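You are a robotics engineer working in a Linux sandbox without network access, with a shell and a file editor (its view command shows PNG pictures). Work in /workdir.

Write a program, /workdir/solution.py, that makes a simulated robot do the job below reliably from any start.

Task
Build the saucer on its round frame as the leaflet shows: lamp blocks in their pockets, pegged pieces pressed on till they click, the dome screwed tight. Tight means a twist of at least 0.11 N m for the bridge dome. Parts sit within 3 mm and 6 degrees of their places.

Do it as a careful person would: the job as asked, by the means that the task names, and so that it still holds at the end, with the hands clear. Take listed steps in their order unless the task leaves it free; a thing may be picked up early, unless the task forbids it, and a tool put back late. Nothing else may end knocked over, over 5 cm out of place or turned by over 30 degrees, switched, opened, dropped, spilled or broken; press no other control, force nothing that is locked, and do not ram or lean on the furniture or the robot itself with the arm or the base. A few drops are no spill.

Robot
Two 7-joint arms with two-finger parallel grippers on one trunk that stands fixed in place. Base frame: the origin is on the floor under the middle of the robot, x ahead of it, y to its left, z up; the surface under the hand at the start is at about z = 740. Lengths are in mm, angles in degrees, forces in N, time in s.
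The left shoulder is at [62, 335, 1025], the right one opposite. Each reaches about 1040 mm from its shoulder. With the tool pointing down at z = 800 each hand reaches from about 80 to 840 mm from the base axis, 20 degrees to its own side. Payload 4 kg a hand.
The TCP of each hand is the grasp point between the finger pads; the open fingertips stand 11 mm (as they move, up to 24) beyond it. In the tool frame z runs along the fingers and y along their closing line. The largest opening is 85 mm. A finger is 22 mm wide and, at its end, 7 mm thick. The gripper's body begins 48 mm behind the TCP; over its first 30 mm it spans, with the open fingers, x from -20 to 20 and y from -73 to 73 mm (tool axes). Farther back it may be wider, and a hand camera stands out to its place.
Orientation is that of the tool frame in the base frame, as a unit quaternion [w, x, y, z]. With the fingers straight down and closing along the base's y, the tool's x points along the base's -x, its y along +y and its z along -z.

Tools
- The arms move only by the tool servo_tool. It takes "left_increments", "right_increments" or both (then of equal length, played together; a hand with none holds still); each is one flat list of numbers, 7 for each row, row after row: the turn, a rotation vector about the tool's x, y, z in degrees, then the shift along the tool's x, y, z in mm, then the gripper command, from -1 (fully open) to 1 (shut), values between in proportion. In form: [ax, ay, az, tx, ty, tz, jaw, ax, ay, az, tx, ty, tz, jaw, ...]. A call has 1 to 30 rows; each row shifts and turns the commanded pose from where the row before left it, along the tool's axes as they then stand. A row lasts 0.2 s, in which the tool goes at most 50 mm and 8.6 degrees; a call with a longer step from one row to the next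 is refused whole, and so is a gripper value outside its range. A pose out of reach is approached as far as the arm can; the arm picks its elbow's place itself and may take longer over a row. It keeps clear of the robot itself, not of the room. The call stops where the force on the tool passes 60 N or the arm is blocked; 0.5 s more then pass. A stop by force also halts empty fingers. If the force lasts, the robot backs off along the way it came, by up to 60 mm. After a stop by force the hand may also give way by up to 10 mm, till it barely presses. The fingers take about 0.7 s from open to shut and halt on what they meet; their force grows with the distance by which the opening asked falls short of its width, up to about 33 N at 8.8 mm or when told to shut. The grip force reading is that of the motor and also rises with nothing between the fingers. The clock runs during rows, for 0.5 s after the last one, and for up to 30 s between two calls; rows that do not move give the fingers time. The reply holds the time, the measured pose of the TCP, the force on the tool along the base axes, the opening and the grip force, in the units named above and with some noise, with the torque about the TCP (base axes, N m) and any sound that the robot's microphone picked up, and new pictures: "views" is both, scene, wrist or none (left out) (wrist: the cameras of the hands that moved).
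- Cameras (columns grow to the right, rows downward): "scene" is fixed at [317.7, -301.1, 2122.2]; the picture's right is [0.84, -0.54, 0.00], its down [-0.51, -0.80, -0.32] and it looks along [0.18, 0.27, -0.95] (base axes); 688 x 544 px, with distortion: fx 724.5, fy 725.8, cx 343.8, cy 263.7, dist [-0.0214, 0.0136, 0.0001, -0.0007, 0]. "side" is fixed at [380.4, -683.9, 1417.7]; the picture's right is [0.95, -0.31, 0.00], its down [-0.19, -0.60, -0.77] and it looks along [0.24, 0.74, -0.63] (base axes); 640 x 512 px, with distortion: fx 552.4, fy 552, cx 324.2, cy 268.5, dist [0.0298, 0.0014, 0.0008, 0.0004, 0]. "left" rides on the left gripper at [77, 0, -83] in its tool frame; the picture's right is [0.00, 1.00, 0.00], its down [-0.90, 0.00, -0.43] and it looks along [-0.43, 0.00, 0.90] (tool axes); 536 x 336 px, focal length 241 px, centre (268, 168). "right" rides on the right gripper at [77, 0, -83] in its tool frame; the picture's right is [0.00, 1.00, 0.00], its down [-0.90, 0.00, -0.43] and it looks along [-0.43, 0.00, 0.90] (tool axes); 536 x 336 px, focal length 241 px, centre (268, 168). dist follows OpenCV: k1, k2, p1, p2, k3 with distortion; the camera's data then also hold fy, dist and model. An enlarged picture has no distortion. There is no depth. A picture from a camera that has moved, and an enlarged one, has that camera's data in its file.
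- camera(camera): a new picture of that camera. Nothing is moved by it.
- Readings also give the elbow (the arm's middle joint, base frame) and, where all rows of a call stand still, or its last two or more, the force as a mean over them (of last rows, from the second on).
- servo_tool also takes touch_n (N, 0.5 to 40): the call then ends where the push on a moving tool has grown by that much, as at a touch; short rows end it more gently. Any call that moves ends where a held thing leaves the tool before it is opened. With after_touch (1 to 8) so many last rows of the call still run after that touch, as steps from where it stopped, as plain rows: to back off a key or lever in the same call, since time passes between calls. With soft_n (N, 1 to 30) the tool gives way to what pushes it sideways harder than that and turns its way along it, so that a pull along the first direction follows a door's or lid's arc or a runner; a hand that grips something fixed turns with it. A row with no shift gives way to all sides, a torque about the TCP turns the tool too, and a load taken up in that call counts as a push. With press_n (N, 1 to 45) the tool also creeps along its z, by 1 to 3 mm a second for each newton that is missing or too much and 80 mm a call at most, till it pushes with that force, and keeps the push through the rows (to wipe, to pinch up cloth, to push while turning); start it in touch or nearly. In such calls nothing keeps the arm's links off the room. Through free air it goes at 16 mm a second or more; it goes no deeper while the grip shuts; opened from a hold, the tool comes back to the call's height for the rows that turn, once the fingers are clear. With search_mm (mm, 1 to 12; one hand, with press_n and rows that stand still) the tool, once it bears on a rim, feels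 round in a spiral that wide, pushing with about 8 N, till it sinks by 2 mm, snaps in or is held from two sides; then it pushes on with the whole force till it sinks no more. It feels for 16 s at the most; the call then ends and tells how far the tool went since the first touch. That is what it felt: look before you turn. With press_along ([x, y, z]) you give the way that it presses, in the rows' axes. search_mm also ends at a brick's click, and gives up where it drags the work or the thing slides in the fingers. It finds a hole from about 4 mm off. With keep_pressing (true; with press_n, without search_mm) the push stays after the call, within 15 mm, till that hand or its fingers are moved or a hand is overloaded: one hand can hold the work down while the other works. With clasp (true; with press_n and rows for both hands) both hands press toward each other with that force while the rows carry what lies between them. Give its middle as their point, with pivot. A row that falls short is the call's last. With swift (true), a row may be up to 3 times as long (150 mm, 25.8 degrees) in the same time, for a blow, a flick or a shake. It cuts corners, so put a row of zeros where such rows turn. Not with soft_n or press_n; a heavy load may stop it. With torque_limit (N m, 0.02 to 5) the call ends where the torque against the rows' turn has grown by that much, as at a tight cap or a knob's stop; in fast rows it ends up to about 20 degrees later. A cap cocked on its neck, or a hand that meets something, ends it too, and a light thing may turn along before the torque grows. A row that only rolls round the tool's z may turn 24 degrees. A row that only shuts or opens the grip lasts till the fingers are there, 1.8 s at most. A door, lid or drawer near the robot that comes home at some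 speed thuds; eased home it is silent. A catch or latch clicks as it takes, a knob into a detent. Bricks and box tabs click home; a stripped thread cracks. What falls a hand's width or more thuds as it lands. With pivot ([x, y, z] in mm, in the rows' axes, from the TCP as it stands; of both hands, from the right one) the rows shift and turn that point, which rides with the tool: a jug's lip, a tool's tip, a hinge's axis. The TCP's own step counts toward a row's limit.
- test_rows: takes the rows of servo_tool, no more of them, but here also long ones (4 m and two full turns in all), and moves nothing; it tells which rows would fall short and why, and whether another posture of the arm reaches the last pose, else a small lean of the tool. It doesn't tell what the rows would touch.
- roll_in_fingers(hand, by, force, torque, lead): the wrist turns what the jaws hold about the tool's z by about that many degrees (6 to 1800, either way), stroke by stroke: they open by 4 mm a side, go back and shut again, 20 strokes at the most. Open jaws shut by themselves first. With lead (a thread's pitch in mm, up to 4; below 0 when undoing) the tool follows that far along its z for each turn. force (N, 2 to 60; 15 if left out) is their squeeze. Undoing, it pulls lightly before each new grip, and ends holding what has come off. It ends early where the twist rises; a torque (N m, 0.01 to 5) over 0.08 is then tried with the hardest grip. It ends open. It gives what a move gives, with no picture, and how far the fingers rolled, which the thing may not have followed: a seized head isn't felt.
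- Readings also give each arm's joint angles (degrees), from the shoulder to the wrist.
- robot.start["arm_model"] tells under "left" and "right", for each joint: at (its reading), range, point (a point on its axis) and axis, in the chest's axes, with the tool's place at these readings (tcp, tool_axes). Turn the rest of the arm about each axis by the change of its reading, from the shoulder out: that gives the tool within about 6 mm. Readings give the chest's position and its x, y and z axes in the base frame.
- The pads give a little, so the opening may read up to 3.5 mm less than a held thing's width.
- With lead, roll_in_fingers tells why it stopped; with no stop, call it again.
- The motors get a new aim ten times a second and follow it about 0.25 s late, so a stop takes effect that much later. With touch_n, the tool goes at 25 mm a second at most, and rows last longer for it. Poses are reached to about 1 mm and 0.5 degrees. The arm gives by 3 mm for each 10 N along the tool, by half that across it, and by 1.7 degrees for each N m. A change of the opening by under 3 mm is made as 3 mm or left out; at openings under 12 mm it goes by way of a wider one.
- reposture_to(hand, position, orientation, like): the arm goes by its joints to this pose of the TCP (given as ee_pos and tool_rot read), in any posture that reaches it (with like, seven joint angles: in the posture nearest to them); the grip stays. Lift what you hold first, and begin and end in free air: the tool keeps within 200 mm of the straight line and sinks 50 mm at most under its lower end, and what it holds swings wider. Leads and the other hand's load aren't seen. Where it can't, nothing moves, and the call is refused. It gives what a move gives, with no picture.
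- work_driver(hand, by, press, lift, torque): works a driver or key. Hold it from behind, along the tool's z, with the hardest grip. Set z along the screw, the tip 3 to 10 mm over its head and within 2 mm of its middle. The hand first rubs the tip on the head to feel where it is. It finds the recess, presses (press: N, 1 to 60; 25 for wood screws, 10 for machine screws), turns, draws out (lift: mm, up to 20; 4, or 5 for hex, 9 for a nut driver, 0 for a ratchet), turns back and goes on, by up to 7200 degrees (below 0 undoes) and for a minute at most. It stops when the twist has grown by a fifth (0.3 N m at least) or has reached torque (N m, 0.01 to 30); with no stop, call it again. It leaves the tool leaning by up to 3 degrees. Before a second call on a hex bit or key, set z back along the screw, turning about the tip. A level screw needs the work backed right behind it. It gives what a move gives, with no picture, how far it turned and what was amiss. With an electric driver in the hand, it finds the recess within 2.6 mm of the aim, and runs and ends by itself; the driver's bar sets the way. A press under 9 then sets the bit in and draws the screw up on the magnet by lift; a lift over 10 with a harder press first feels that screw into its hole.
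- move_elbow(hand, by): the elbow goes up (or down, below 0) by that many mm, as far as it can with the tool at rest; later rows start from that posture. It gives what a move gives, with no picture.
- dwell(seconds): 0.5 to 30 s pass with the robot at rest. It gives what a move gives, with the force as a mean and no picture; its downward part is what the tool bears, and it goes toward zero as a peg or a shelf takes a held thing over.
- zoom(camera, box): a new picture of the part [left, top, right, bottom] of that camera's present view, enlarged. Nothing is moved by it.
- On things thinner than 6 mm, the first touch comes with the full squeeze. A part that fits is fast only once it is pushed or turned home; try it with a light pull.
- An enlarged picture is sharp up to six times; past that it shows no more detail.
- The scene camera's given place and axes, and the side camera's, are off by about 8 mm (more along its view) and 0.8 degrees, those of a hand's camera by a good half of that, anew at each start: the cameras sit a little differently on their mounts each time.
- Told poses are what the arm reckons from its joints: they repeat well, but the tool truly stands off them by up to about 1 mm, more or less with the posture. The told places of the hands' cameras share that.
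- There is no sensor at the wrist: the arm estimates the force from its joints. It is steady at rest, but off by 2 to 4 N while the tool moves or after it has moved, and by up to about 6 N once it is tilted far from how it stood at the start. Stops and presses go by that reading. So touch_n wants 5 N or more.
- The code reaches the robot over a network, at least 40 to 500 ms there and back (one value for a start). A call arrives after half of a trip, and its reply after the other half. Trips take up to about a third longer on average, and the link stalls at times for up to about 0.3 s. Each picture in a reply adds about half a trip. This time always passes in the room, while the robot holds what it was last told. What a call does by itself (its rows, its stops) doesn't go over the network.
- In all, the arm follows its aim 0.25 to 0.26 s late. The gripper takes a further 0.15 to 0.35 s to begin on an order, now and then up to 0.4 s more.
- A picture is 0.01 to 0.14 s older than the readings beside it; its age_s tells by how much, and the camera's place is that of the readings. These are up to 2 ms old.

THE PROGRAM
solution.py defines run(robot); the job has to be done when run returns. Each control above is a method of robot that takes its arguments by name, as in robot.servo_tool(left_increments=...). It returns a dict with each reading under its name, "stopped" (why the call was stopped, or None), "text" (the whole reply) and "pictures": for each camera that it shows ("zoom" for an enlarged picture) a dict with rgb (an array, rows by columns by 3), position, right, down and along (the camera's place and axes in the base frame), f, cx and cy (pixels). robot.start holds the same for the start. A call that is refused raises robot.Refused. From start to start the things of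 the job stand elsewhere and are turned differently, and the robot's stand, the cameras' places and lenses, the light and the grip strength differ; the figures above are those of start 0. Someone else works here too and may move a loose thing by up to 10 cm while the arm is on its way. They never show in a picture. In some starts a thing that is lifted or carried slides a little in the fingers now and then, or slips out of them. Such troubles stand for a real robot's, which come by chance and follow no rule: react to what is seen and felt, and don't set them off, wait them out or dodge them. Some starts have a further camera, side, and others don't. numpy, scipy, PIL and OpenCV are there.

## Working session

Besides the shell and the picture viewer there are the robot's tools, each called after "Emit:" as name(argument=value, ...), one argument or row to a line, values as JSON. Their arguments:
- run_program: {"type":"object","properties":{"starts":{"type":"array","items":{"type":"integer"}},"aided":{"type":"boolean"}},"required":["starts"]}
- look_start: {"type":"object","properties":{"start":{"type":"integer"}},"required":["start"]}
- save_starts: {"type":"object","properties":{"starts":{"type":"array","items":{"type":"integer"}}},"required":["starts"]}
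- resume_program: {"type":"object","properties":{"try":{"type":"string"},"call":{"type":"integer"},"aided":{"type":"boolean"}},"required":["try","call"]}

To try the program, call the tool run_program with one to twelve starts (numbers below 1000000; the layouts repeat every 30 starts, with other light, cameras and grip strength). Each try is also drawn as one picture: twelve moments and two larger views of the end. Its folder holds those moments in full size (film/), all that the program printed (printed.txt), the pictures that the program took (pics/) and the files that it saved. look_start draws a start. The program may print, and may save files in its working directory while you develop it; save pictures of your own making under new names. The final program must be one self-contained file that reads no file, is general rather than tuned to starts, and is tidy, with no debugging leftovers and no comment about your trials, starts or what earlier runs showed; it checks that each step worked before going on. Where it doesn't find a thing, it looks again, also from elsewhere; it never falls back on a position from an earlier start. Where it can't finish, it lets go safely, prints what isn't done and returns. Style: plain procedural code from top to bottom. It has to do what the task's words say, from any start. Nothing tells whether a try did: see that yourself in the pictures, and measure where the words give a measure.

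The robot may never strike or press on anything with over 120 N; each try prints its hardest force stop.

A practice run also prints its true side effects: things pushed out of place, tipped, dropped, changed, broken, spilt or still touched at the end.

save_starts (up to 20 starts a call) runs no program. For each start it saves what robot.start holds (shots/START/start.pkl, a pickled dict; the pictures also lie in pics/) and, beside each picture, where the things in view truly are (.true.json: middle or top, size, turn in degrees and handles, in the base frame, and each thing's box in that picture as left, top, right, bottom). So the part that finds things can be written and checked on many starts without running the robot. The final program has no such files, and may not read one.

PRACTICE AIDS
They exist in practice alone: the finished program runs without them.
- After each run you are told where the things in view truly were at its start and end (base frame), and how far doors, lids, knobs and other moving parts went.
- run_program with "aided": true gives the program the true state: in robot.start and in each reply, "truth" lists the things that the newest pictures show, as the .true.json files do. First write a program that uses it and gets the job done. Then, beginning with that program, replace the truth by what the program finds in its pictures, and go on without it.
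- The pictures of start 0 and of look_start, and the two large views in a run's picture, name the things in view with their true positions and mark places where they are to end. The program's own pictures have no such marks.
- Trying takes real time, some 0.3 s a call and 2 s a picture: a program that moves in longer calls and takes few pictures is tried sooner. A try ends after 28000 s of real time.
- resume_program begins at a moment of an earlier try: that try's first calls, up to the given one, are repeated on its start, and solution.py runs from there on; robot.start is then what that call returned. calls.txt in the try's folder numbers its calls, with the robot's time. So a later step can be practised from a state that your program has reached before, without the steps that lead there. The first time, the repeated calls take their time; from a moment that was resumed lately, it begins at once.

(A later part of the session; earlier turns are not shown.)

```bash
cd /workdir && ls && wc -l src/*.py && cat mk.sh && ls dev runs | head -200
```

```text
dev
mk.sh
pics
runs
shots
solution.py
src
start0
v
   117 src/10_geom.py
   116 src/20_arm.py
   179 src/30_move.py
    56 src/40_cam.py
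   299 src/50_shapes.py
    31 src/55_gripper.py
   157 src/60_fit.py
   334 src/65_search.py
   389 src/70_survey.py
   309 src/75_plan.py
   242 src/80_handle.py
   293 src/85_build.py
  2522 total
#!/bin/bash
cd /workdir
if [ "$1" = final ]; then cat src/*.py | grep -v '# dev$' > solution.py; else cat src/*.py dev/hooks.py $@ > solution.py; fi
python3 -c "import ast;ast.parse(open('solution.py').read())" && wc -l solution.py
dev:
ba.py
ba7.pkl
base.py
beacons.pkl
bias.py
cfg_drop.py
cfg_flip.py
cols.pkl
drop.py
ed.py
f1.py
f2.py
f3.py
f4.py
f5.py
falls.py
fitlib.py
flip.py
frame7.pkl
geo.py
hooks.py
kin.py
lib.py
lint.py
m1.py
main_a.py
main_b.py
main_c.py
main_survey.py
mem.py
mets.py
only.py
ortho.py
pf.py
pf2.py
pr2.py
presses.py
q1.py
replay_held.py
resume.py
sh.py
sits.py
src_019
src_023
src_025
src_030
src_old
sum.sh
t1.py
t10.py
t11.py
t12.py
t13.py
t14.py
t2.py
t20.py
t21.py
t22.py
t23.py
t24.py
t25.py
t26.py
t3.py
t30.py
t31.py
t4.py
t40.py
t41.py
t42.py
t43.py
t44.py
t45.py
t46.py
t47.py
t5.py
t50.py
t51.py
t52.py
t53.py
t54.py
t55.py
t56.py
t57.py
t58.py
t59.py
t6.py
t60.py
t61.py
t62.py
t63.py
t64.py
t65.py
t66.py
t67.py
t68.py
t69.py
t7.py
t8.py
t9.py
tile.py
tum.py
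under.py
x_look.py
x_press.py
x_review.py
x_screw.py
x_unscrew.py
x_wiggle.py

runs:
003_start7
004_start7
005_start7
006_start7
007_start7
008_start2
009_start11
009_start15
009_start18
009_start20
009_start21
009_start22
009_start23
009_start26
009_start28
009_start29
009_start4
009_start5
010_start18
011_start18
012_start18
013_start11
013_start5
014_start11
015_start4
016_start4
017_start0
017_start4
018_start0
018_start11
018_start18
018_start2
019_start0
019_start15
019_start18
019_start20
019_start21
019_start22
019_start23
019_start24
019_start26
019_start28
019_start29
019_start5
020_start1
020_start10
020_start12
020_start18
020_start22
020_start23
020_start26
020_start3
020_start6
020_start7
020_start8
020_start9
021_start13
021_start14
021_start16
021_start17
021_start18
021_start19
021_start21
021_start24
021_start25
021_start27
021_start28
021_start29
022_start0
022_start13
022_start14
022_start16
022_start17
022_start2
022_start4
022_start5
023_start17
023_start2
023_start24
024_start16
024_start2
024_start4
025_start0
025_start11
025_start13
025_start15
025_start16
025_start18
025_start20
```

```bash
cd /workdir && cat src/85_build.py
```

```text
# ---------------------------------------------------------------- putting things in their places

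# how high over its place a thing is lined up
RISE = {"lamp": 8, "board": 49, "panel": 10, "hull": 18, "wedge": 32, "tower": 49, "dome": 12, "beacon": 12}
PEGGED = ("board", "panel", "hull", "wedge", "beacon")
TWIST = 0.22  # N m, twice what counts as tight, since the arm only estimates it


def nearest_seat(step, pose):
    """A thing's place, turned to suit its pose as far as its shape leaves that free."""
    name, seat = step["name"], S["frame"] @ step["seat"]
    spin = heading((inv(seat) @ pose)[:3, 0])
    return seat @ yaw(spin if name in ROUND else 180 * (abs(spin) > 90 and name == "lamp"))


def off_seat(step, pose):
    """How far a thing's middle lies beside its place and above it, and by how much it is turned."""
    target, centre = nearest_seat(step, pose), solid_of(step)["centre"]
    miss = apply(pose, centre) - apply(target, centre)
    return np.hypot(*miss[:2]), miss[2], distance(pose, target)[1]


def see_frame(views, thing, pose):
    """Brings the frame's pose up to date from pictures in which a thing hides a part of it."""
    solid, hiding = S["solids"]["frame"], [(solid_of(thing), pose)]
    frame, met, _ = fit(solid, S["frame"], views, (3, 2, 1, 0.5), (2, 2, 0.7, 0.1, 0.1, 0.5), hiding)
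    if met < 0.7:
        frame, met, _ = best_fit(solid, around(frame, 6), views, (5, 3, 2, 1, 0.5), (5, 5, 0.7, 0.1, 0.1, 3), hiding)
    keep("align", thing["name"], views, pose, frame)  # dev
    note("frame", met, frame[:3, 3] - S["frame"][:3, 3], heading(frame[:3, 0]))  # dev
    if met < 0.6:
        S["doubt"] = True
        raise Failed("the frame is no longer where it was")
    S["frame"] = shift(frame[:3, 3]) @ yaw(heading(frame[:3, 0]))


def align(thing, step):
    """Lines a held thing up over its place, seeing both in one picture.  Gives the pose to aim at for the place."""
    name, hand, solid = thing["name"], thing["hand"], solid_of(thing)
    rise, drop = RISE[kind(name)], 0 if kind(name) in PEGGED else 1.5
    for _ in range(4):
        view = see_held(thing, apply(S["frame"] @ step["seat"], solid["points"]), 35 if solid["size"] < 30 else 15)
        pose = view["tool"] @ thing["held"]
        see_frame([view], thing, pose)
        T = nearest_seat(step, pose) @ inv(thing["held"])
        room = clearance(shift(0, 0, drop) @ T, gap(hand), obstacles())
        note("room", room, within_reach(hand, T), 180 - tilt(T))  # dev
        if room < 0.2 or not within_reach(hand, T) or name == "dome" and tilt(T) < 177:
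            raise Failed("it does not lie right in the fingers")
        beside, above, turned = off_seat(step, pose)
        note("align", beside, above, turned)  # dev
        goal = from_picture(view, T)
        if beside < 1 and abs(above - rise) < 2 and turned < 1.5:
            break
        move(hand, [shift(0, 0, rise) @ goal], step=8, rest=3)
    return goal


def push(hand, newtons, rows=12, **options):
    send(hand, still(rows), press_n=newtons, press_along=(-tool(hand)[2, :3]).tolist(), **options)
    note("press", newtons, [l for l in S["reply"]["text"].splitlines() if "went" in l or "heard" in l], force(hand), gap(hand), S["reply"]["time"])  # dev
    unload(hand)


def clicked():
    return any("snap" in sound or "click" in sound for sound in S["heard"])


def feel_in(hand, newtons, height):
    """Pushes down and feels round for the hole, till a click, till the tool is under a height or sinks no more."""
    for _ in range(3):
        before = tool(hand)[2, 3]
        push(hand, newtons, rows=5, search_mm=3)
        if clicked() or not height < tool(hand)[2, 3] < before - 2:
            break


def turn_dome(thing, degrees, torque):
    """Turns the dome by a few strokes and tells what stopped them, if anything.

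    The open fingers, which tend to climb, first go back to just over the tower.
    """
    hand = thing["hand"]
    if gap(hand) > thing["width"] + 4:
        height = (S["frame"] @ seat_of("dome"))[2, 3] + 3 + fingertip(thing["width"])
        move(hand, [shift(*thing["pose"][:2, 3], height) @ yaw(heading(tool(hand)[:3, 1]) - 90) @ DOWN], step=5, rest=1)
    reply = call("roll_in_fingers", hand=hand, by=degrees, force=20, torque=torque, lead=float(np.sign(degrees)))
    S["aim"][hand], S["opening"][hand] = tool(hand), gap(hand)
    note("roll", [l for l in reply["text"].splitlines() if not l.startswith(("left", "right", "chest"))], tool(hand)[:3, 3] - (S["frame"] @ seat_of("dome"))[:3, 3] - fingertip(32) * UP, gap(hand))  # dev
    if gap(hand) < thing["width"] - 4:
        squeeze(hand, thing["width"] + 16)
    return reply["stopped"] or ""


def screw(thing):
    """Screws the dome down till the twist is there twice in a row.  The fingers end open."""
    stops = 0
    for _ in range(12):
        stops = stops + 1 if "twist" in turn_dome(thing, 320, TWIST) else 0
        if stops == 2:
            return
    release(thing)
    raise Failed("it did not get tight")


def unscrew(thing):
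    for _ in range(6):
        if turn_dome(thing, -320, 3 * TWIST):
            break
    squeeze(thing["hand"], 0)


def insert(thing, step):
    """Lowers a held thing into its place.  A pegged one is pressed till it clicks, the dome is screwed on."""
    name, hand = thing["name"], thing["hand"]
    pegged = kind(name) in PEGGED
    slack = 3.5 if pegged else 7 if name == "dome" else 2.7  # how high it may stand once it has found its way in
    for _ in range(3):
        goal = align(thing, step)
        low = shift(tool(hand)[:3, 3] - S["aim"][hand][:3, 3]) @ goal
        S["heard"].clear()
        move(hand, [shift(0, 0, -1.5) @ goal], step=2, rest=2, touch_n=6)
        note("touch", S["reply"]["stopped"] is not None, tool(hand)[:3, 3] - low[:3, 3], force(hand), S["heard"], S["reply"]["time"])  # dev
        check_grip(thing)
        if not clicked() if pegged else tool(hand)[2, 3] > low[2, 3] + slack - 0.3:
            feel_in(hand, 20 if pegged else 10, low[2, 3] + slack)
        sunk_in = distance(tool(hand), low)[0] < slack
        if pegged and sunk_in and not clicked():
            push(hand, 30)
        note("end", tool(hand)[:3, 3] - low[:3, 3])  # dev
        thing["pose"] = tool(hand) @ thing["held"]
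        if clicked() if pegged else sunk_in:
            return screw(thing) if name == "dome" else None
        if not lift(thing):
            return drive_home(thing, step)
        if S["popped"]:
            raise Failed("something has come off the frame")
        move(hand, [shift(0, 0, RISE[kind(name)]) @ goal], step=8, rest=3)
    raise Failed("it would not go home")


def drive_home(thing, step):
    """Finishes a gripped thing that already holds on the frame."""
    beside, _, turned = off_seat(step, thing["pose"])
    if thing["name"] == "dome" and on_post(middle(thing)):
        screw(thing)
    elif beside < 4 and turned < 8:
        push(thing["hand"], 30)
    else:
        release(thing)
        raise Failed("it is stuck")


def sits(step, pose):
    beside, above, turned = off_seat(step, pose)
    note("sits", beside, above, turned)  # dev
    return beside < 2 and abs(above) < 2.2 and turned < 4


def seated(thing, step, views, sure):
    """Whether some pictures show a thing in its place, with at least a given share of its edges."""
    target = nearest_seat(step, thing["pose"])
    starts = slid(thing["name"], target, target[:3, 0]) + [thing["pose"], shift(0, 0, 5) @ target]
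    pose, met, _ = best_fit(solid_of(thing), starts, views, (3, 2, 1, 0.5), (3, 3, 3, 5, 5, 5),
                            [(S["solids"]["frame"], S["frame"])])
    see_frame(views, thing, pose)
    note("placed", met, len(views))  # dev
    return sits(step, pose) and met > sure


def confirm_seat(thing, step):
    if not seated(thing, step, close_views(thing), 0.6):
        raise Failed("it does not sit right")


def check_seat(thing, step):
    """Looks whether a thing that has been let go sits in its place, and from two more sides if in doubt."""
    hand, solid = thing["hand"], solid_of(thing)
    squeeze(hand, 85)
    view = picture_of(hand, apply(S["frame"] @ step["seat"], solid["points"]), 35 if solid["size"] < 30 else 20)
    if not seated(thing, step, [view], 0.85):
        confirm_seat(thing, step)


def urgency(thing):
    """Things that have fallen or lie on the frame come first, then those that stand upright and gave no trouble."""
    return "fallen" not in thing, 100 * thing["troubles"] + tilt(thing["pose"]) + 200 * ~on_frame(middle(thing))


def locate(name):
    """The loose thing of a name that is best to begin with, freshly looked at."""
    for again in range(3):
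        if again or S["doubt"]:
            look_over(low=again > 1)
            S["doubt"] = False
        things = [thing for thing in S["loose"] if thing["name"] == name]
        if things:
            thing = min(things, key=urgency)
            if (not thing.pop("fallen", False) or inspect(thing, fallen=True)) and inspect(thing):
                return thing
    raise Failed("it was not found")


def advance(thing, step):
    """Brings a thing into its place, or at least into a better lie.  Tells whether it is in place."""
    name = thing["name"]
    if sits(step, thing["pose"]) and (step["fast"] or name in ("lamp", "tower")):
        return True
    way = best_way(thing, seating_grips(name), seat_goals(step), 0.7)
    if not way:
        rearrange(thing)
        return False
    pick_up(thing, way)
    threaded = name == "dome" and on_post(middle(thing))
    if threaded and step["fast"]:
        unscrew(thing)
        threaded = False
    step["fast"] = False
    if not threaded and lift(thing):
        carry(thing, shift(0, 0, RISE[kind(name)] + 12) @ way["goal"])
        insert(thing, step)
    else:
        drive_home(thing, step)
    step["fast"] = True
    release(thing)
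    check_seat(thing, step)
    return True


def mark(step, done):
    """Notes whether a step is done, and makes the frame's solid anew with all that sits on it."""
    step["done"] = done
    S.update(bad_grips=[], missed={hand: [] for hand in HANDS})
    parts = [part for step in S["steps"] if step["done"] for part in moved(step["seat"], *S["pieces"][step["name"]])]
    S["solids"]["frame"] = build(S["pieces"]["frame"] + parts)


def install(step):
    """One try at a step of the leaflet."""
    thing = None
    step["chances"] -= 1
    try:
        thing = locate(step["name"])
        if advance(thing, step):
            forget(thing)
            mark(step, True)
    except (Failed, np.linalg.LinAlgError) as trouble:
        print(f"{step['name']}: {trouble}")
        let_go()
        if thing:
            thing["troubles"] += 1
            S["doubt"] |= thing["troubles"] % 3 == 0
        else:
            step["chances"] -= 4


def review():
    """Looks at the pegged pieces that show.  One that has come off is to be done again."""
    S["popped"] = False
    hidden = all(step["name"] != "tower" for step in steps_left())
    for step in S["steps"]:
        if step["done"] and kind(step["name"]) in PEGGED and not (hidden and step["name"] == "board"):
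            mark(step, False)
            mark(step, attempt(confirm_seat, {"name": step["name"], "pose": S["frame"] @ step["seat"]}, step))


def begin(robot):
    S.clear()
    S.update(robot=robot, reply=dict(robot.start), table=740.0, leaflet=np.zeros((0, 3)), steps=steps(), loose=[],
             heard=[], held=None, doubt=False, popped=False, busy=set(HANDS), opening=dict.fromkeys(HANDS, 85),
             mount=dict.fromkeys(HANDS, MOUNT), aim={}, parked={}, bad_grips=[], missed={hand: [] for hand in HANDS},
             dropped=set())
    read_arms(robot.start)
    for hand in HANDS:
        S["aim"][hand], S["parked"][hand] = tool(hand), arm_line(hand, posture(hand, parking(hand)))
    make_solids()


def run(robot):
    begin(robot)
    if attempt(survey, False) or attempt(survey, True):
        while steps_left() and steps_left()[0]["chances"] > 0:
            checkpoint(steps_left()[0])  # dev
            install(steps_left()[0])
            if S["popped"]:
                review()
        finale()  # dev
    for hand in sorted(S["busy"]):
        attempt(park, hand)
    left = [step["name"] for step in steps_left()]
    print("Not done: " + ", ".join(left) if left else "The saucer is built.")
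```

```bash
cd /workdir && cat src/80_handle.py
```

```text
# ---------------------------------------------------------------- taking and carrying

def from_picture(view, goal):
    """The pose to aim at so that the tool gets to a goal worked out from the latest picture."""
    return S["aim"][view["hand"]] @ inv(view["tool"]) @ goal


def squeeze(hand, opening):
    S["opening"][hand] = opening
    send(hand, still(3))


def back_off(hand, opening, far=45):
    squeeze(hand, opening)
    move(hand, [S["aim"][hand] @ shift(0, 0, -far)], step=15, rest=2)


def grasp(thing, way):
    """Closes the fingers on a thing, after a last look from just before it."""
    hand, solid = way["hand"], solid_of(thing)
    before = thing["pose"] @ way["pose"] @ shift(0, 0, -45)
    if not travel(hand, before, S["table"] + 100, rest=3, opening=way["opening"]):
        raise Failed("the hand did not get there")
    view = picture_of(hand, apply(thing["pose"], solid["points"]), 10)
    if thing is S["held"]:
        pose, met, _ = fit(solid, thing["pose"], [view], (5, 3, 2, 1, 0.5), (3, 3, 3, 2, 2, 2))
    else:
        pose, met, _ = best_fit(solid, around(thing["pose"], 2), [view], (2, 1, 0.5), (2, 2, 1.2, 0.5, 0.5, 3))
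    keep("pregrasp", thing["name"], view, pose)  # dev
    note("pregrasp", hand, way["cost"], way["opening"], 180 - tilt(tool(hand)), met, apply(pose, solid["centre"]) - middle(thing))  # dev
    if met < 0.45:
        raise Failed("it is no longer where it was")
    thing["pose"] = pose
    goal = from_picture(view, pose @ way["pose"])
    move(hand, [goal @ shift(0, 0, -32)])
    move(hand, [goal], step=10, rest=2, touch_n=7)
    note("down", S["reply"]["stopped"], tool(hand)[:3, 3] - goal[:3, 3], force(hand))  # dev
    blocked = S["reply"]["stopped"] and distance(tool(hand), goal)[0] > 2
    if not blocked:
        squeeze(hand, 0)
    note("gap", gap(hand), way["width"], force(hand))  # dev
    if blocked or abs(gap(hand) - way["width"]) > 3.5:
        back_off(hand, way["opening"])
        S["bad_grips"].append(pose @ way["pose"])
        raise Failed("the fingers met something" if blocked else "the fingers missed it")
    forget(thing)
    thing.update(hand=hand, held=inv(way["pose"]), width=gap(hand))
    S["held"] = thing


def grounded(thing):
    """The pose in which a held thing would rest on what is straight under it."""
    pose = tool(thing["hand"]) @ thing["held"]
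    points = apply(pose, solid_of(thing)["points"])
    return shift(0, 0, (support(points) + over_frame(points) - points[:, 2]).max()) @ pose


def check_grip(thing):
    """A thing that has left the fingers is taken to lie under them, till it is looked for."""
    if gap(thing["hand"]) < thing["width"] - 4:
        thing.update(pose=grounded(thing), fallen=True)
        solid_of(thing).pop("templates", None)
        S["dropped"].add(thing["name"])
        S["held"] = None
        S["loose"].append(thing)
        raise Failed("it slipped out of the fingers")


def slid(name, pose, axis):
    """A pose, and others to which a thing may have slid from there: an arc along itself, the rest along an axis."""
    slides = (0, -4, 4, -8, 8)
    if kind(name) in ("panel", "hull"):
        return [pose @ yaw(np.degrees(mm / np.hypot(*S["solids"][name]["centre"][:2]))) for mm in slides]
    spun = [pose @ yaw(angle) for angle in (-7, 7, -14, 14)] if name == "board" else []
    return [shift(mm * axis) @ pose for mm in slides] + spun


def fit_held(name, held, view):
    """Fits a thing that may have slid along the pads, sunk between them or turned about the closing line."""
    T, solid = view["tool"], S["solids"][name]
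    pitches = (-8, 8, -16, 16, -24, 24) if solid["size"] < 20 else (-8, 8)
    starts = [T @ shift(0, 0, down) @ about([0, 0, 18], [0, pitch, 0]) @ pose
              for pose in slid(name, held, np.eye(3)[0])
              for down, pitch in [(0, 0), (4, 0)] + [(1.5, pitch) for pitch in pitches]]
    return best_fit(solid, starts, [view], (2.5, 1.5, 1, 0.5), (2, 1, 2, 2, 4, 2), axes=T)[:2]


def see_held(thing, points=(), margin=8):
    """Measures how a thing sits in the fingers.  Gives the picture, which also takes in some other points."""
    hand, solid = thing["hand"], solid_of(thing)
    check_grip(thing)
    points = np.concatenate([apply(tool(hand) @ thing["held"], solid["points"]), np.reshape(points, (-1, 3))])
    view = picture_of(hand, points, margin)
    pose, met = fit_held(thing["name"], thing["held"], view)
    T = view["tool"]  # dev
    keep("lifted", thing["name"], view, inv(T) @ pose)  # dev
    note("held", gap(hand), met, apply(inv(T) @ pose, solid["centre"]) - apply(thing["held"], solid["centre"]), rotvec(inv(T) @ pose @ inv(thing["held"])))  # dev
    if met < (0.3 if solid["size"] < 15 else 0.5):
        raise Failed("it can't be made out in the fingers")
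    thing["held"] = inv(view["tool"]) @ pose
    return view


def pick_up(thing, way):
    thing["back"] = thing["pose"]
    use(way["hand"])
    grasp(thing, way)


def frame_height(thing, rises):
    """How high the frame stands under a gripped thing.  It is looked for at some rises over its place."""
    hand, solid = thing["hand"], S["solids"]["frame"]
    pose = tool(hand) @ thing["held"]
    view = picture_of(hand, apply(pose, solid_of(thing)["points"]), 40)
    starts = [shift(0, 0, rise) @ S["frame"] for rise in rises]
    frame = best_fit(solid, starts, [view], (4, 3, 2, 1), (3, 3, 6, 3, 3, 1), [(solid_of(thing), pose)])[0]
    note("follows", apply(frame @ inv(S["frame"]), middle(thing)) - middle(thing))  # dev
    return apply(frame @ inv(S["frame"]), middle(thing))[2]


def lift(thing):
    """Raises a gripped thing, and tells whether it came.  One that takes the frame along is taken down again."""
    hand, low = thing["hand"], S["aim"][thing["hand"]]
    if on_frame(middle(thing)):
        before = frame_height(thing, [0])
        move(hand, [shift(0, 0, 12) @ low], step=3, rest=3)
        if frame_height(thing, [0, 5, 10]) > before + 1.7:
            move(hand, [low], step=3, rest=2)
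            return False
    move(hand, [shift(0, 0, 30) @ low], step=15, rest=2)
    see_held(thing)
    return True


def carry(thing, goal):
    """Takes a held thing to a pose, passing over what lies between."""
    hand, load = thing["hand"], apply(thing["held"], solid_of(thing)["points"][::3])
    T = goal @ inv(thing["held"])
    hang = max(-apply(placed(A, 0), load)[:, 2].min() for A in (S["aim"][hand], T))
    arrived = travel(hand, T, S["table"] + MAT + 30 + hang, load, step=30, rest=3)
    check_grip(thing)
    if not arrived:
        raise Failed("the hand did not get there")


def unload(hand):
    """Takes back the push that the arm has stored up."""
    for _ in range(4):
        load = force(hand) * (np.abs(force(hand)) > 5)
        if not load.any():
            break
        send(hand, [np.r_[0, 0, 0, load * [0.1, 0.1, 0.15] @ tool(hand)[:3, :3]]] * 2 + still(1))
    S["aim"][hand] = tool(hand)


def release(thing):
    """Opens the fingers a little and draws them back.  The thing counts as loose where it then lies."""
    hand = thing["hand"]
    thing["pose"] = tool(hand) @ thing["held"]
    S["held"] = None
    S["loose"].append(thing)
    back_off(hand, max(gap(hand), thing["width"] + 7))


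def lower(thing, goal):
    """Lowers a held thing till it touches, and lets it go."""
    hand = thing["hand"]
    T = goal @ inv(thing["held"])
    T = shift(0, 0, max(1 - headroom(T, gap(hand)), -0.5)) @ T
    move(hand, [S["aim"][hand] @ inv(tool(hand)) @ T], step=3, rest=2, touch_n=6)
    note("lowered", S["reply"]["stopped"], tool(hand)[:3, 3] - T[:3, 3], force(hand), 180 - tilt(T), tilt(goal))  # dev
    release(thing)


def pass_over(thing, give, take):
    """Holds a thing out to the other hand, which takes it."""
    carry(thing, give["goal"])
    thing["pose"] = see_held(thing)["tool"] @ thing["held"]
    S["busy"].add(take["hand"])
    travel(take["hand"], thing["pose"] @ take["pose"] @ shift(0, 0, -90), S["table"] + 200, opening=take["opening"])
    try:
        grasp(thing, take)
    except Failed:
        back_off(take["hand"], take["opening"])
        park(take["hand"])
        raise
    back_off(give["hand"], give["width"] + 12, far=80)
    park(give["hand"])
    see_held(thing)


def slide(thing):
    """Draws a thing a little way along under the shut fingers."""
    hand, T, stroke = sliding_way(thing)
    use(hand)
    travel(hand, shift(0, 0, 15) @ T, S["table"] + 100, rest=3, opening=0)
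    move(hand, [shift(0, 0, -4) @ T], step=2, rest=1, touch_n=5)
    note("slide", hand, stroke, 180 - tilt(T), S["reply"]["stopped"], tool(hand)[:3, 3] - T[:3, 3], force(hand))  # dev
    move(hand, [shift(stroke) @ S["aim"][hand]], step=2, rest=1, press_n=6, press_along=(-T[2, :3]).tolist())
    note("slid", S["reply"]["stopped"], tool(hand)[:3, 3] - T[:3, 3], force(hand))  # dev
    move(hand, [shift(0, 0, 40) @ tool(hand)], step=10, rest=1)
    thing["pose"] = shift(stroke) @ thing["pose"]


def rearrange(thing):
    """Sets a thing down anew, or at least slides it clear, so that it can be gripped for its place."""
    ways = detour(thing)
    if not ways:
        return slide(thing)
    note("detour", [(w["hand"], w["width"], round(w["cost"], 1), w["goal"][:3, 3].round().tolist(), round(tilt(w["goal"]))) for w in ways])  # dev
    pick_up(thing, ways[0])
    if not lift(thing):
        release(thing)
        raise Failed("it is stuck")
    if len(ways) > 1:
        pass_over(thing, *ways)
        thing["back"] = ways[1]["goal"]
    carry(thing, shift(0, 0, 15) @ ways[-1]["goal"])
    see_held(thing)
    lower(thing, ways[-1]["goal"])


def set_aside(thing):
    """Sets a held thing down on a free spot, or else where it came from."""
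    check_grip(thing)
    way = {"hand": thing["hand"], "pose": inv(thing["held"]), "width": thing["width"], "goal": thing["back"]}
    for lies in rests(thing["name"]):
        if can_put(way, spot_goals(thing, lies), obstacles(), 3):
            break
    carry(thing, shift(0, 0, 15) @ way["goal"])
    lower(thing, way["goal"])


def let_go():
    """After a trouble: what is still in the hand is set aside, or at worst set straight down."""
    for _ in range(4):
        if S["held"]:
            attempt(set_aside, S["held"])
    if S["held"]:
        attempt(lower, S["held"], grounded(S["held"]))
```

```bash
cd /workdir && cat src/75_plan.py
```

```text
# ---------------------------------------------------------------- planning a grip

def kind(name):
    return name.split()[-1]


def grips_about(axes, width, leans, offsets, depths, cost):
    """Grips in a thing's own frame that close along the y of the given axes.

    The fingers come down their z, tipped by each lean and set off sideways by each offset, and end by
    each depth beyond their origin.  The cost is a function of these three.
    """
    hand = DOWN @ shift(0, 0, -fingertip(width))
    return [{"pose": axes @ turn([0, lean, 0]) @ shift(offset, 0, -depth) @ yaw(flip) @ hand,
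             "width": width, "cost": cost(lean, offset, depth)}
            for lean in leans for offset in offsets for depth in depths for flip in (0, 180)]


def seating_grips(name):
    """The grips with which a thing can be put in its place."""
    round_about = range(0, 180, 15)
    places = {  # the lowest place for the fingertips, the closing line, the width, the cost
        "lamp": [((x, 0, 6), 90, 9, abs(x)) for x in (0, -6, 6)],
        "board": [((0, 0, 12), 90, 16, 0)],
        "panel": [(polar(94.1, a, 2), a, 45.8, abs(a) / 2) for a in (0, -7, 7, -14, 14)],
        "hull": [(polar(48.4, a, 16.5), a, 45.2, abs(a) / 3) for a in (0, -12, 12, -24, 24)],
        "wedge": [((86, 0, 26), 90, 26, 0)],
        "tower": [((0, 0, 29.3), a, 54, 0) for a in round_about],
        "dome": [((0, 0, 2.5), a, 32, 0) for a in round_about],
        "beacon": [((0, 0, 3), a, 13.6, 0) for a in round_about]}[kind(name)]
    most = {"dome": 0, "tower": 10, "lamp": 30, "wedge": 25}.get(name, 20)
    grips = []
    for point, closing, width, cost in places:
        for lean in range(-most, most + 1, 5):
            raised = (3 if name in ROUND else 9) * abs(np.sin(np.radians(lean)))
            grips += grips_about(shift(point + raised * UP) @ yaw(closing - 90), width, [lean], [0], [0],
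                                 lambda *_: cost + abs(lean))
    return grips


@functools.cache
def holding_grips(name):
    """Further grips, which do for turning a thing over or bringing it nearer."""
    flat, ends, shallow = turn([90, 0, 0]), yaw(90), (3, 1.5, 0, -1.5)
    places = {  # the middle of what is gripped with its closing line as y, the width, the depths, half the faces there
        "lamp": [(shift(0, 0, 6) @ axes, width, shallow, face)
                 for axes, width, face in ((np.eye(4), 9, (12, 6)), (ends, 24, (4.5, 6)), (flat, 12.4, (12, 4.5)))],
        "beacon": [(shift(0, 0, 6.2) @ yaw(a), 13.6, shallow, (2.5, 6)) for a in range(0, 180, 30)]
        + [(shift(0, 0, 6.2) @ flat, 12.5, shallow, (5, 5))],
        "dome": [(shift(0, 0, 4.6) @ yaw(a), 32, shallow, (3.5, 4.6)) for a in range(0, 180, 30)],
        "tower": [(shift(0, 0, 18) @ yaw(a), 54, (4, -4), None) for a in range(0, 180, 30)],
        "board": [(shift(0, 0, 9) @ yaw(a), 46, (5, 2), None) for a in range(0, 180, 30)],
        "panel": [(yaw(a) @ shift(94.1, 0, 5) @ ends, 45.8, (2, 0, -2), None) for a in (0, -10, 10, -18, 18)]
        + [(yaw(a) @ shift(r, 0, high / 2) @ flat, high, (3,), None)
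           for a in (0, -20, 20) for r, high in ((80, 14.6), (108, 11))],
        "hull": [(yaw(a) @ shift(48.4, 0, 13) @ ends, 45.2, (4, -2), None) for a in (0, -20, 20, -40, 40)]
        + [(yaw(a) @ shift(r, 0, high / 2) @ flat, high, (3,), None)
           for a in (0, -40, 40) for r, high in ((36, 28), (62, 25.5))],
        "wedge": [(shift(50, 0, 14), 25, (6, 2, -2), None), (shift(52, 0, 13.8) @ flat, 27.5, (6, 3, 0), None)]}
    grips = []
    for axes, width, depths, face in places[kind(name)]:
        most = int(max(face) + 9) // 3 * 3 if face else 0

        def cost(lean, offset, depth):
            return max(12, width - 44) + abs(wrap(lean, 90)) / 2 + abs(offset) + 3 * (depths[0] - depth)

        some = grips_about(axes, width, range(0, 360, 10), range(-most, most + 1, 3), depths, cost)
        grips += [grip for grip in some if not face or pad_area(grip, axes, face) > 18]
    return grips


def pad_area(grip, axes, face):
    """How many square millimetres of a face lie under a finger's pad."""
    x, z = np.meshgrid(*(np.arange(0.5 - half, half) for half in face))
    points = apply(inv(grip["pose"]) @ axes, np.stack([x, 0 * x, z], -1))
    return ((np.abs(points[..., 0]) < 11) & (points[..., 2] < fingertip(grip["width"]))).sum()


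def clearance(T, opening, points):
    """The least distance of the hand from some points, up to 20."""
    local = apply(inv(T), points)
    local = local[(np.abs(local[:, :2]) < [125, 100]).all(1) & (local[:, 2] < 45)]
    least = 20.0
    for low, high in gripper_boxes(opening):
        outside = np.maximum(np.maximum(low - local, local - high), 0)
        least = min(least, np.sqrt((outside ** 2).sum(1).min(initial=400)))
    return least


def headroom(T, opening):
    """The height of the hand over the mat or the table, with some to spare for all but the fingertips."""
    boxes = gripper_boxes(opening)
    corners = np.stack([boxes[:, corner, [0, 1, 2]] for corner in np.ndindex(2, 2, 2)], 1).reshape(-1, 3)
    corners = corners @ np.swapaxes(T[..., :3, :3], -1, -2) + T[..., None, :3, 3]
    return (corners[..., 2] - support(corners) - 5 * (np.arange(corners.shape[-2]) >= 16)).min(-1)


def can_reach(hand, T):
    return within_reach(hand, T, 6) & within_reach(hand, shift(0, 0, 50) @ T) & (T[..., 2, 2] < -0.4)


def arm_line(hand, q):
    """Points along the middle of an arm, from its foot to its hand."""
    T, points, _ = forward(hand, q)
    corners = np.array([points[1] * [1, 1, 0] + S["table"] * UP, *points[[1, 3, 5]], apply(T, [0, 0, -50])])
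    return np.concatenate([np.linspace(a, b, 8) for a, b in zip(corners, corners[1:])])


def near_one(T, poses, most_mm, most_degrees):
    return any(mm < most_mm and degrees < most_degrees for mm, degrees in (distance(T, other) for other in poses))


def comfortable(hand, T):
    """Whether the arm can hold the tool at T with its joints clear of their ends, off the wall and the parked arm."""
    q = posture(hand, T)
    if q is None or joint_room(hand, q) < 6 or near_one(T, S["missed"][hand], 65, 12):
        return False
    points = np.concatenate([arm_line(hand, q)[16:], apply(T, [[60, 0, -130]])])
    return (apply(inv(S["mat"]["pose"]), points)[:, 1].max() < S["mat"]["half"][1] + WALL - 80
            and np.linalg.norm(points[:, None] - S["parked"][other_hand(hand)], axis=2).min() > 175)


def effort(hand, T):
    """A cost for a tool pose.  It is low near the shoulder, upright and with the camera turned away from the robot."""
    far = np.linalg.norm(T[..., :3, 3] - S["arms"][hand]["shoulder"], axis=-1)
    return far / 100 + (T[..., 0, 0] < 0) + np.degrees(np.arccos(np.clip(-T[..., 2, 2], -1, 1))) / 5


def opening_for(thing, grip, points):
    """The opening with which the fingers can come down around a thing, or None."""
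    T, width = thing["pose"] @ grip["pose"], grip["width"]
    for spare in (16, 9, 6):
        opening = min(width + spare, 85)
        if min(headroom(T, opening), headroom(T, width)) > 1.2:
            if clearance(grip["pose"], opening, solid_of(thing)["points"]) > 1.5:
                if min(clearance(T, opening, points), clearance(T, width, points)) > spare / 6:
                    return opening
    return None


def pick_options(thing, grips, goals=None):
    """The grips and hands that reach a thing and one of its goals, the cheapest first."""
    picks = thing["pose"] @ np.array([grip["pose"] for grip in grips])
    widths = np.array([grip["width"] for grip in grips])
    clear, options = picks[:, 2, 2] < -0.4, []
    for width in np.unique(widths):
        clear[clear & (widths == width)] = headroom(picks[clear & (widths == width)], width + 6) > 0.8
    for hand in HANDS:
        for number in np.nonzero(clear & can_reach(hand, picks))[0]:
            grip, puts = grips[number], [0.0] if goals is None else put_costs(hand, grips[number], goals)
            cost = grip["cost"] + effort(hand, picks[number]) + np.min(puts, initial=np.inf)
            options.append((cost, {**grip, "hand": hand}))
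    return [way for cost, way in sorted(options, key=lambda option: option[0]) if cost < np.inf]


def can_pick(thing, way, points):
    T = thing["pose"] @ way["pose"]
    if near_one(T, S["bad_grips"], 2.5, 8):
        return False
    way["opening"] = opening_for(thing, way, points)
    return way["opening"] is not None and comfortable(way["hand"], T)


def put_costs(hand, grip, goals):
    poses, costs = goals
    puts = poses @ grip["pose"]
    able = can_reach(hand, puts)
    able[able] = headroom(puts[able], grip["width"]) > 1.2
    return np.where(able, costs + effort(hand, puts), np.inf)


def can_put(way, goals, points, margin):
    """Gives a way the cheapest of the goals at which the hand has room to open.  Tells whether there is one."""
    costs = put_costs(way["hand"], way, goals)
    for number in np.argsort(costs)[:min(np.isfinite(costs).sum(), 16)]:
        put = goals[0][number] @ way["pose"]
        if clearance(put, way["width"] + 6, points) > margin and comfortable(way["hand"], put):
            way["goal"] = goals[0][number]
            return True
    return False


def best_way(thing, grips, goals, margin):
    """The cheapest way to take a thing to one of some goals, or None."""
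    points = obstacles(thing)
    for way in pick_options(thing, grips, goals):
        if can_pick(thing, way, points) and can_put(way, goals, points, margin):
            return way
    return None


def seat_goals(step):
    """The poses that count as a thing's place, with their costs."""
    spins = range(0, 360, 30) if step["name"] in ROUND else (0, 180) if step["name"] == "lamp" else (0,)
    return np.array([S["frame"] @ step["seat"] @ yaw(spin) for spin in spins]), np.zeros(len(spins))


def free_spots(thing):
    """A few roomy places on the mat that both hands reach well, each with a cost."""
    size, half = solid_of(thing)["size"], S["mat"]["half"]
    grid = apply(S["mat"]["pose"], level_grid(size + 12 - half, half - size - 12, 10, 0.0).reshape(-1, 3))
    taken = np.concatenate(loose_points(thing) + [apply(S["frame"], S["solids"]["frame"]["points"])])
    room = cKDTree(taken[:, :2]).query(grid[:, :2])[0] - size
    far = np.max([np.hypot(*(grid - S["arms"][hand]["shoulder"])[:, :2].T) for hand in HANDS], 0)
    costs = np.maximum(35 - room, 0) + np.maximum(far - 620, 0) / 5 + np.linalg.norm(grid - middle(thing), axis=1) / 50
    costs += 10 * ~on_mat(grid, -size - 30) + np.where(room < 8, np.inf, 0)
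    spots = []
    while len(spots) < 4 and np.isfinite(costs).any():
        spots.append((grid[np.argmin(costs)], costs.min()))
        costs[np.linalg.norm(grid - spots[-1][0], axis=1) < 50] = np.inf
    return spots


def rests(name):
    """The ways to set a thing down, with their costs: first upright, then those that are a step towards it.

    A small thing may be let go at a lean from which it settles by itself.
    """
    if name not in ("lamp", "beacon"):
        leans = (10, -10, 20, -20) if name in ("dome", "board") else (8, -8)
        return [[(np.eye(4), 0)], [(turn(axis * lean), abs(lean)) for axis in np.eye(3)[:2] for lean in leans]]
    axes = np.eye(3)[:2] if name == "lamp" else np.eye(3)[1:2]
    upright = [(turn(axis * lean), abs(lean) / 2) for axis in axes for lean in (0, -10, 10, -20, 20, -25, 25)]
    sideways = [(turn(axes[0] * side * (90 + lean)), lean / 2) for side in (1, -1) for lean in (0, 10, 20, 30)]
    return [upright, sideways, [(turn([180, 0, 0]), 0)]]


def spot_goals(thing, lies):
    """Poses at which a thing may be set down on the mat, with their costs."""
    solid, poses, costs = solid_of(thing), [], []
    for spot, spot_cost in free_spots(thing):
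        for lie, cost in lies:
            pose = lie @ shift(-solid["centre"])
            pose = shift(0, 0, -apply(pose, solid["points"])[:, 2].min()) @ pose
            poses += [shift(spot) @ yaw(spin) @ pose for spin in range(0, 360, 30)]
            costs += [spot_cost + cost] * 12
    return np.reshape(poses, (-1, 4, 4)), np.array(costs)


def meeting_pose(thing, give, take):
    """A pose in the air at which one hand can pass a thing to the other, or None.

    It lies over the place where the thing is to be set down, or else nearer to the robot's middle.
    """
    side, centre, points = 1 if take["hand"] == "left" else -1, solid_of(thing)["centre"], obstacles(thing)
    x, y, _ = apply(take["goal"], centre)
    for place in ((x, y, 170), (x, y / 3, 190), (500, -30, 190)):
        options = []
        for lean, turned, spin in itertools.product((20, 35, 50, 65, 80, 90), (0, 25, 50), range(0, 360, 20)):
            pose = yaw(side * turned) @ turn([-side * lean, 0, 0]) @ yaw(spin) @ DOWN @ inv(take["pose"])
            pose = placed(pose, place + S["table"] * UP) @ shift(-centre)
            giver = pose @ give["pose"]
            if giver[2, 2] < 0.05 and side * giver[1, 2] > 0.3 and giver[0, 2] > -0.1:
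                options.append((effort(give["hand"], giver) + effort(take["hand"], pose @ take["pose"]), pose))
        for _, pose in sorted(options, key=lambda option: option[0])[:30]:
            poses = [(way["hand"], pose @ way["pose"] @ shift(0, 0, back)) for way in (give, take) for back in (0, -70)]
            if all(headroom(T, 85) > 20 and clearance(T, 85, points) > 19 and comfortable(h, T) for h, T in poses):
                return pose
    return None


def passing_ways(thing):
    """Two ways: one hand lifts a thing that lies the wrong way up, the other takes it over and sets it upright."""
    name, points = thing["name"], obstacles(thing)
    goals, grips = spot_goals(thing, rests(name)[0]), seating_grips(name) + holding_grips(name)
    from_above = sorted((grip for grip in grips if grip["pose"][2, 2] < -0.9), key=lambda grip: grip["cost"])[:90]
    gives = (way for way in pick_options(thing, holding_grips(name)) if can_pick(thing, way, points))
    for give in itertools.islice(gives, 60):
        giver = apply(give["pose"], np.concatenate([hand_points(give["width"]), hand_points(give["width"] + 12)]))
        takes = ({**grip, "hand": other_hand(give["hand"]), "opening": grip["width"] + 14} for grip in from_above)
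        for take in itertools.islice((way for way in takes if clearance(way["pose"], way["opening"], giver) > 5), 4):
            if can_put(take, goals, points, 3):
                give["goal"] = meeting_pose(thing, give, take)
                if give["goal"] is not None:
                    return [give, take]
    return None


def detour(thing):
    """The ways that bring a thing which can't go straight to its place into a better lie, or None."""
    name = thing["name"]
    for lies in rests(name):
        way = best_way(thing, seating_grips(name) + holding_grips(name), spot_goals(thing, lies), 3)
        if way:
            return [way]
    return passing_ways(thing)


def sliding_way(thing):
    """A hand, its pose on top of a thing that is hemmed in, and the stroke that gives the thing the most room."""
    centre, points, known = middle(thing), apply(thing["pose"], solid_of(thing)["points"]), obstacles(thing)
    top = points[np.hypot(*(points - centre)[:, :2].T) < 10, 2].max()
    others, free = cKDTree(known[:, :2]), vacant(thing)

    def room(stroke):
        return np.sqrt(others.query((points + stroke)[:, :2])[0].clip(0, 20)).mean()

    strokes = [polar(12, angle) for angle in range(0, 360, 30)]
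    strokes = [stroke for stroke in strokes if room(stroke) >= room(0) and free(centre + 2 * stroke[None])[0]]
    for stroke, ahead in itertools.product(sorted(strokes, key=room, reverse=True), (0, 3, 6)):
        spot = np.array([*(centre + ahead * unit(stroke))[:2], top])
        tips = [shift(spot) @ yaw(heading(stroke) + side) @ DOWN @ shift(0, 0, -fingertip(0)) for side in (90, -90)]
        options = [(hand, leaned_into_reach(hand, T, spot, 30)) for hand in HANDS for T in tips]
        for hand, T in sorted(options, key=lambda option: effort(*option)):
            if headroom(T, 0) > 0 and clearance(T, 0, known) > 1 and comfortable(hand, shift(stroke) @ T):
                return hand, T, stroke
    raise Failed("no way to grip it was found")
```

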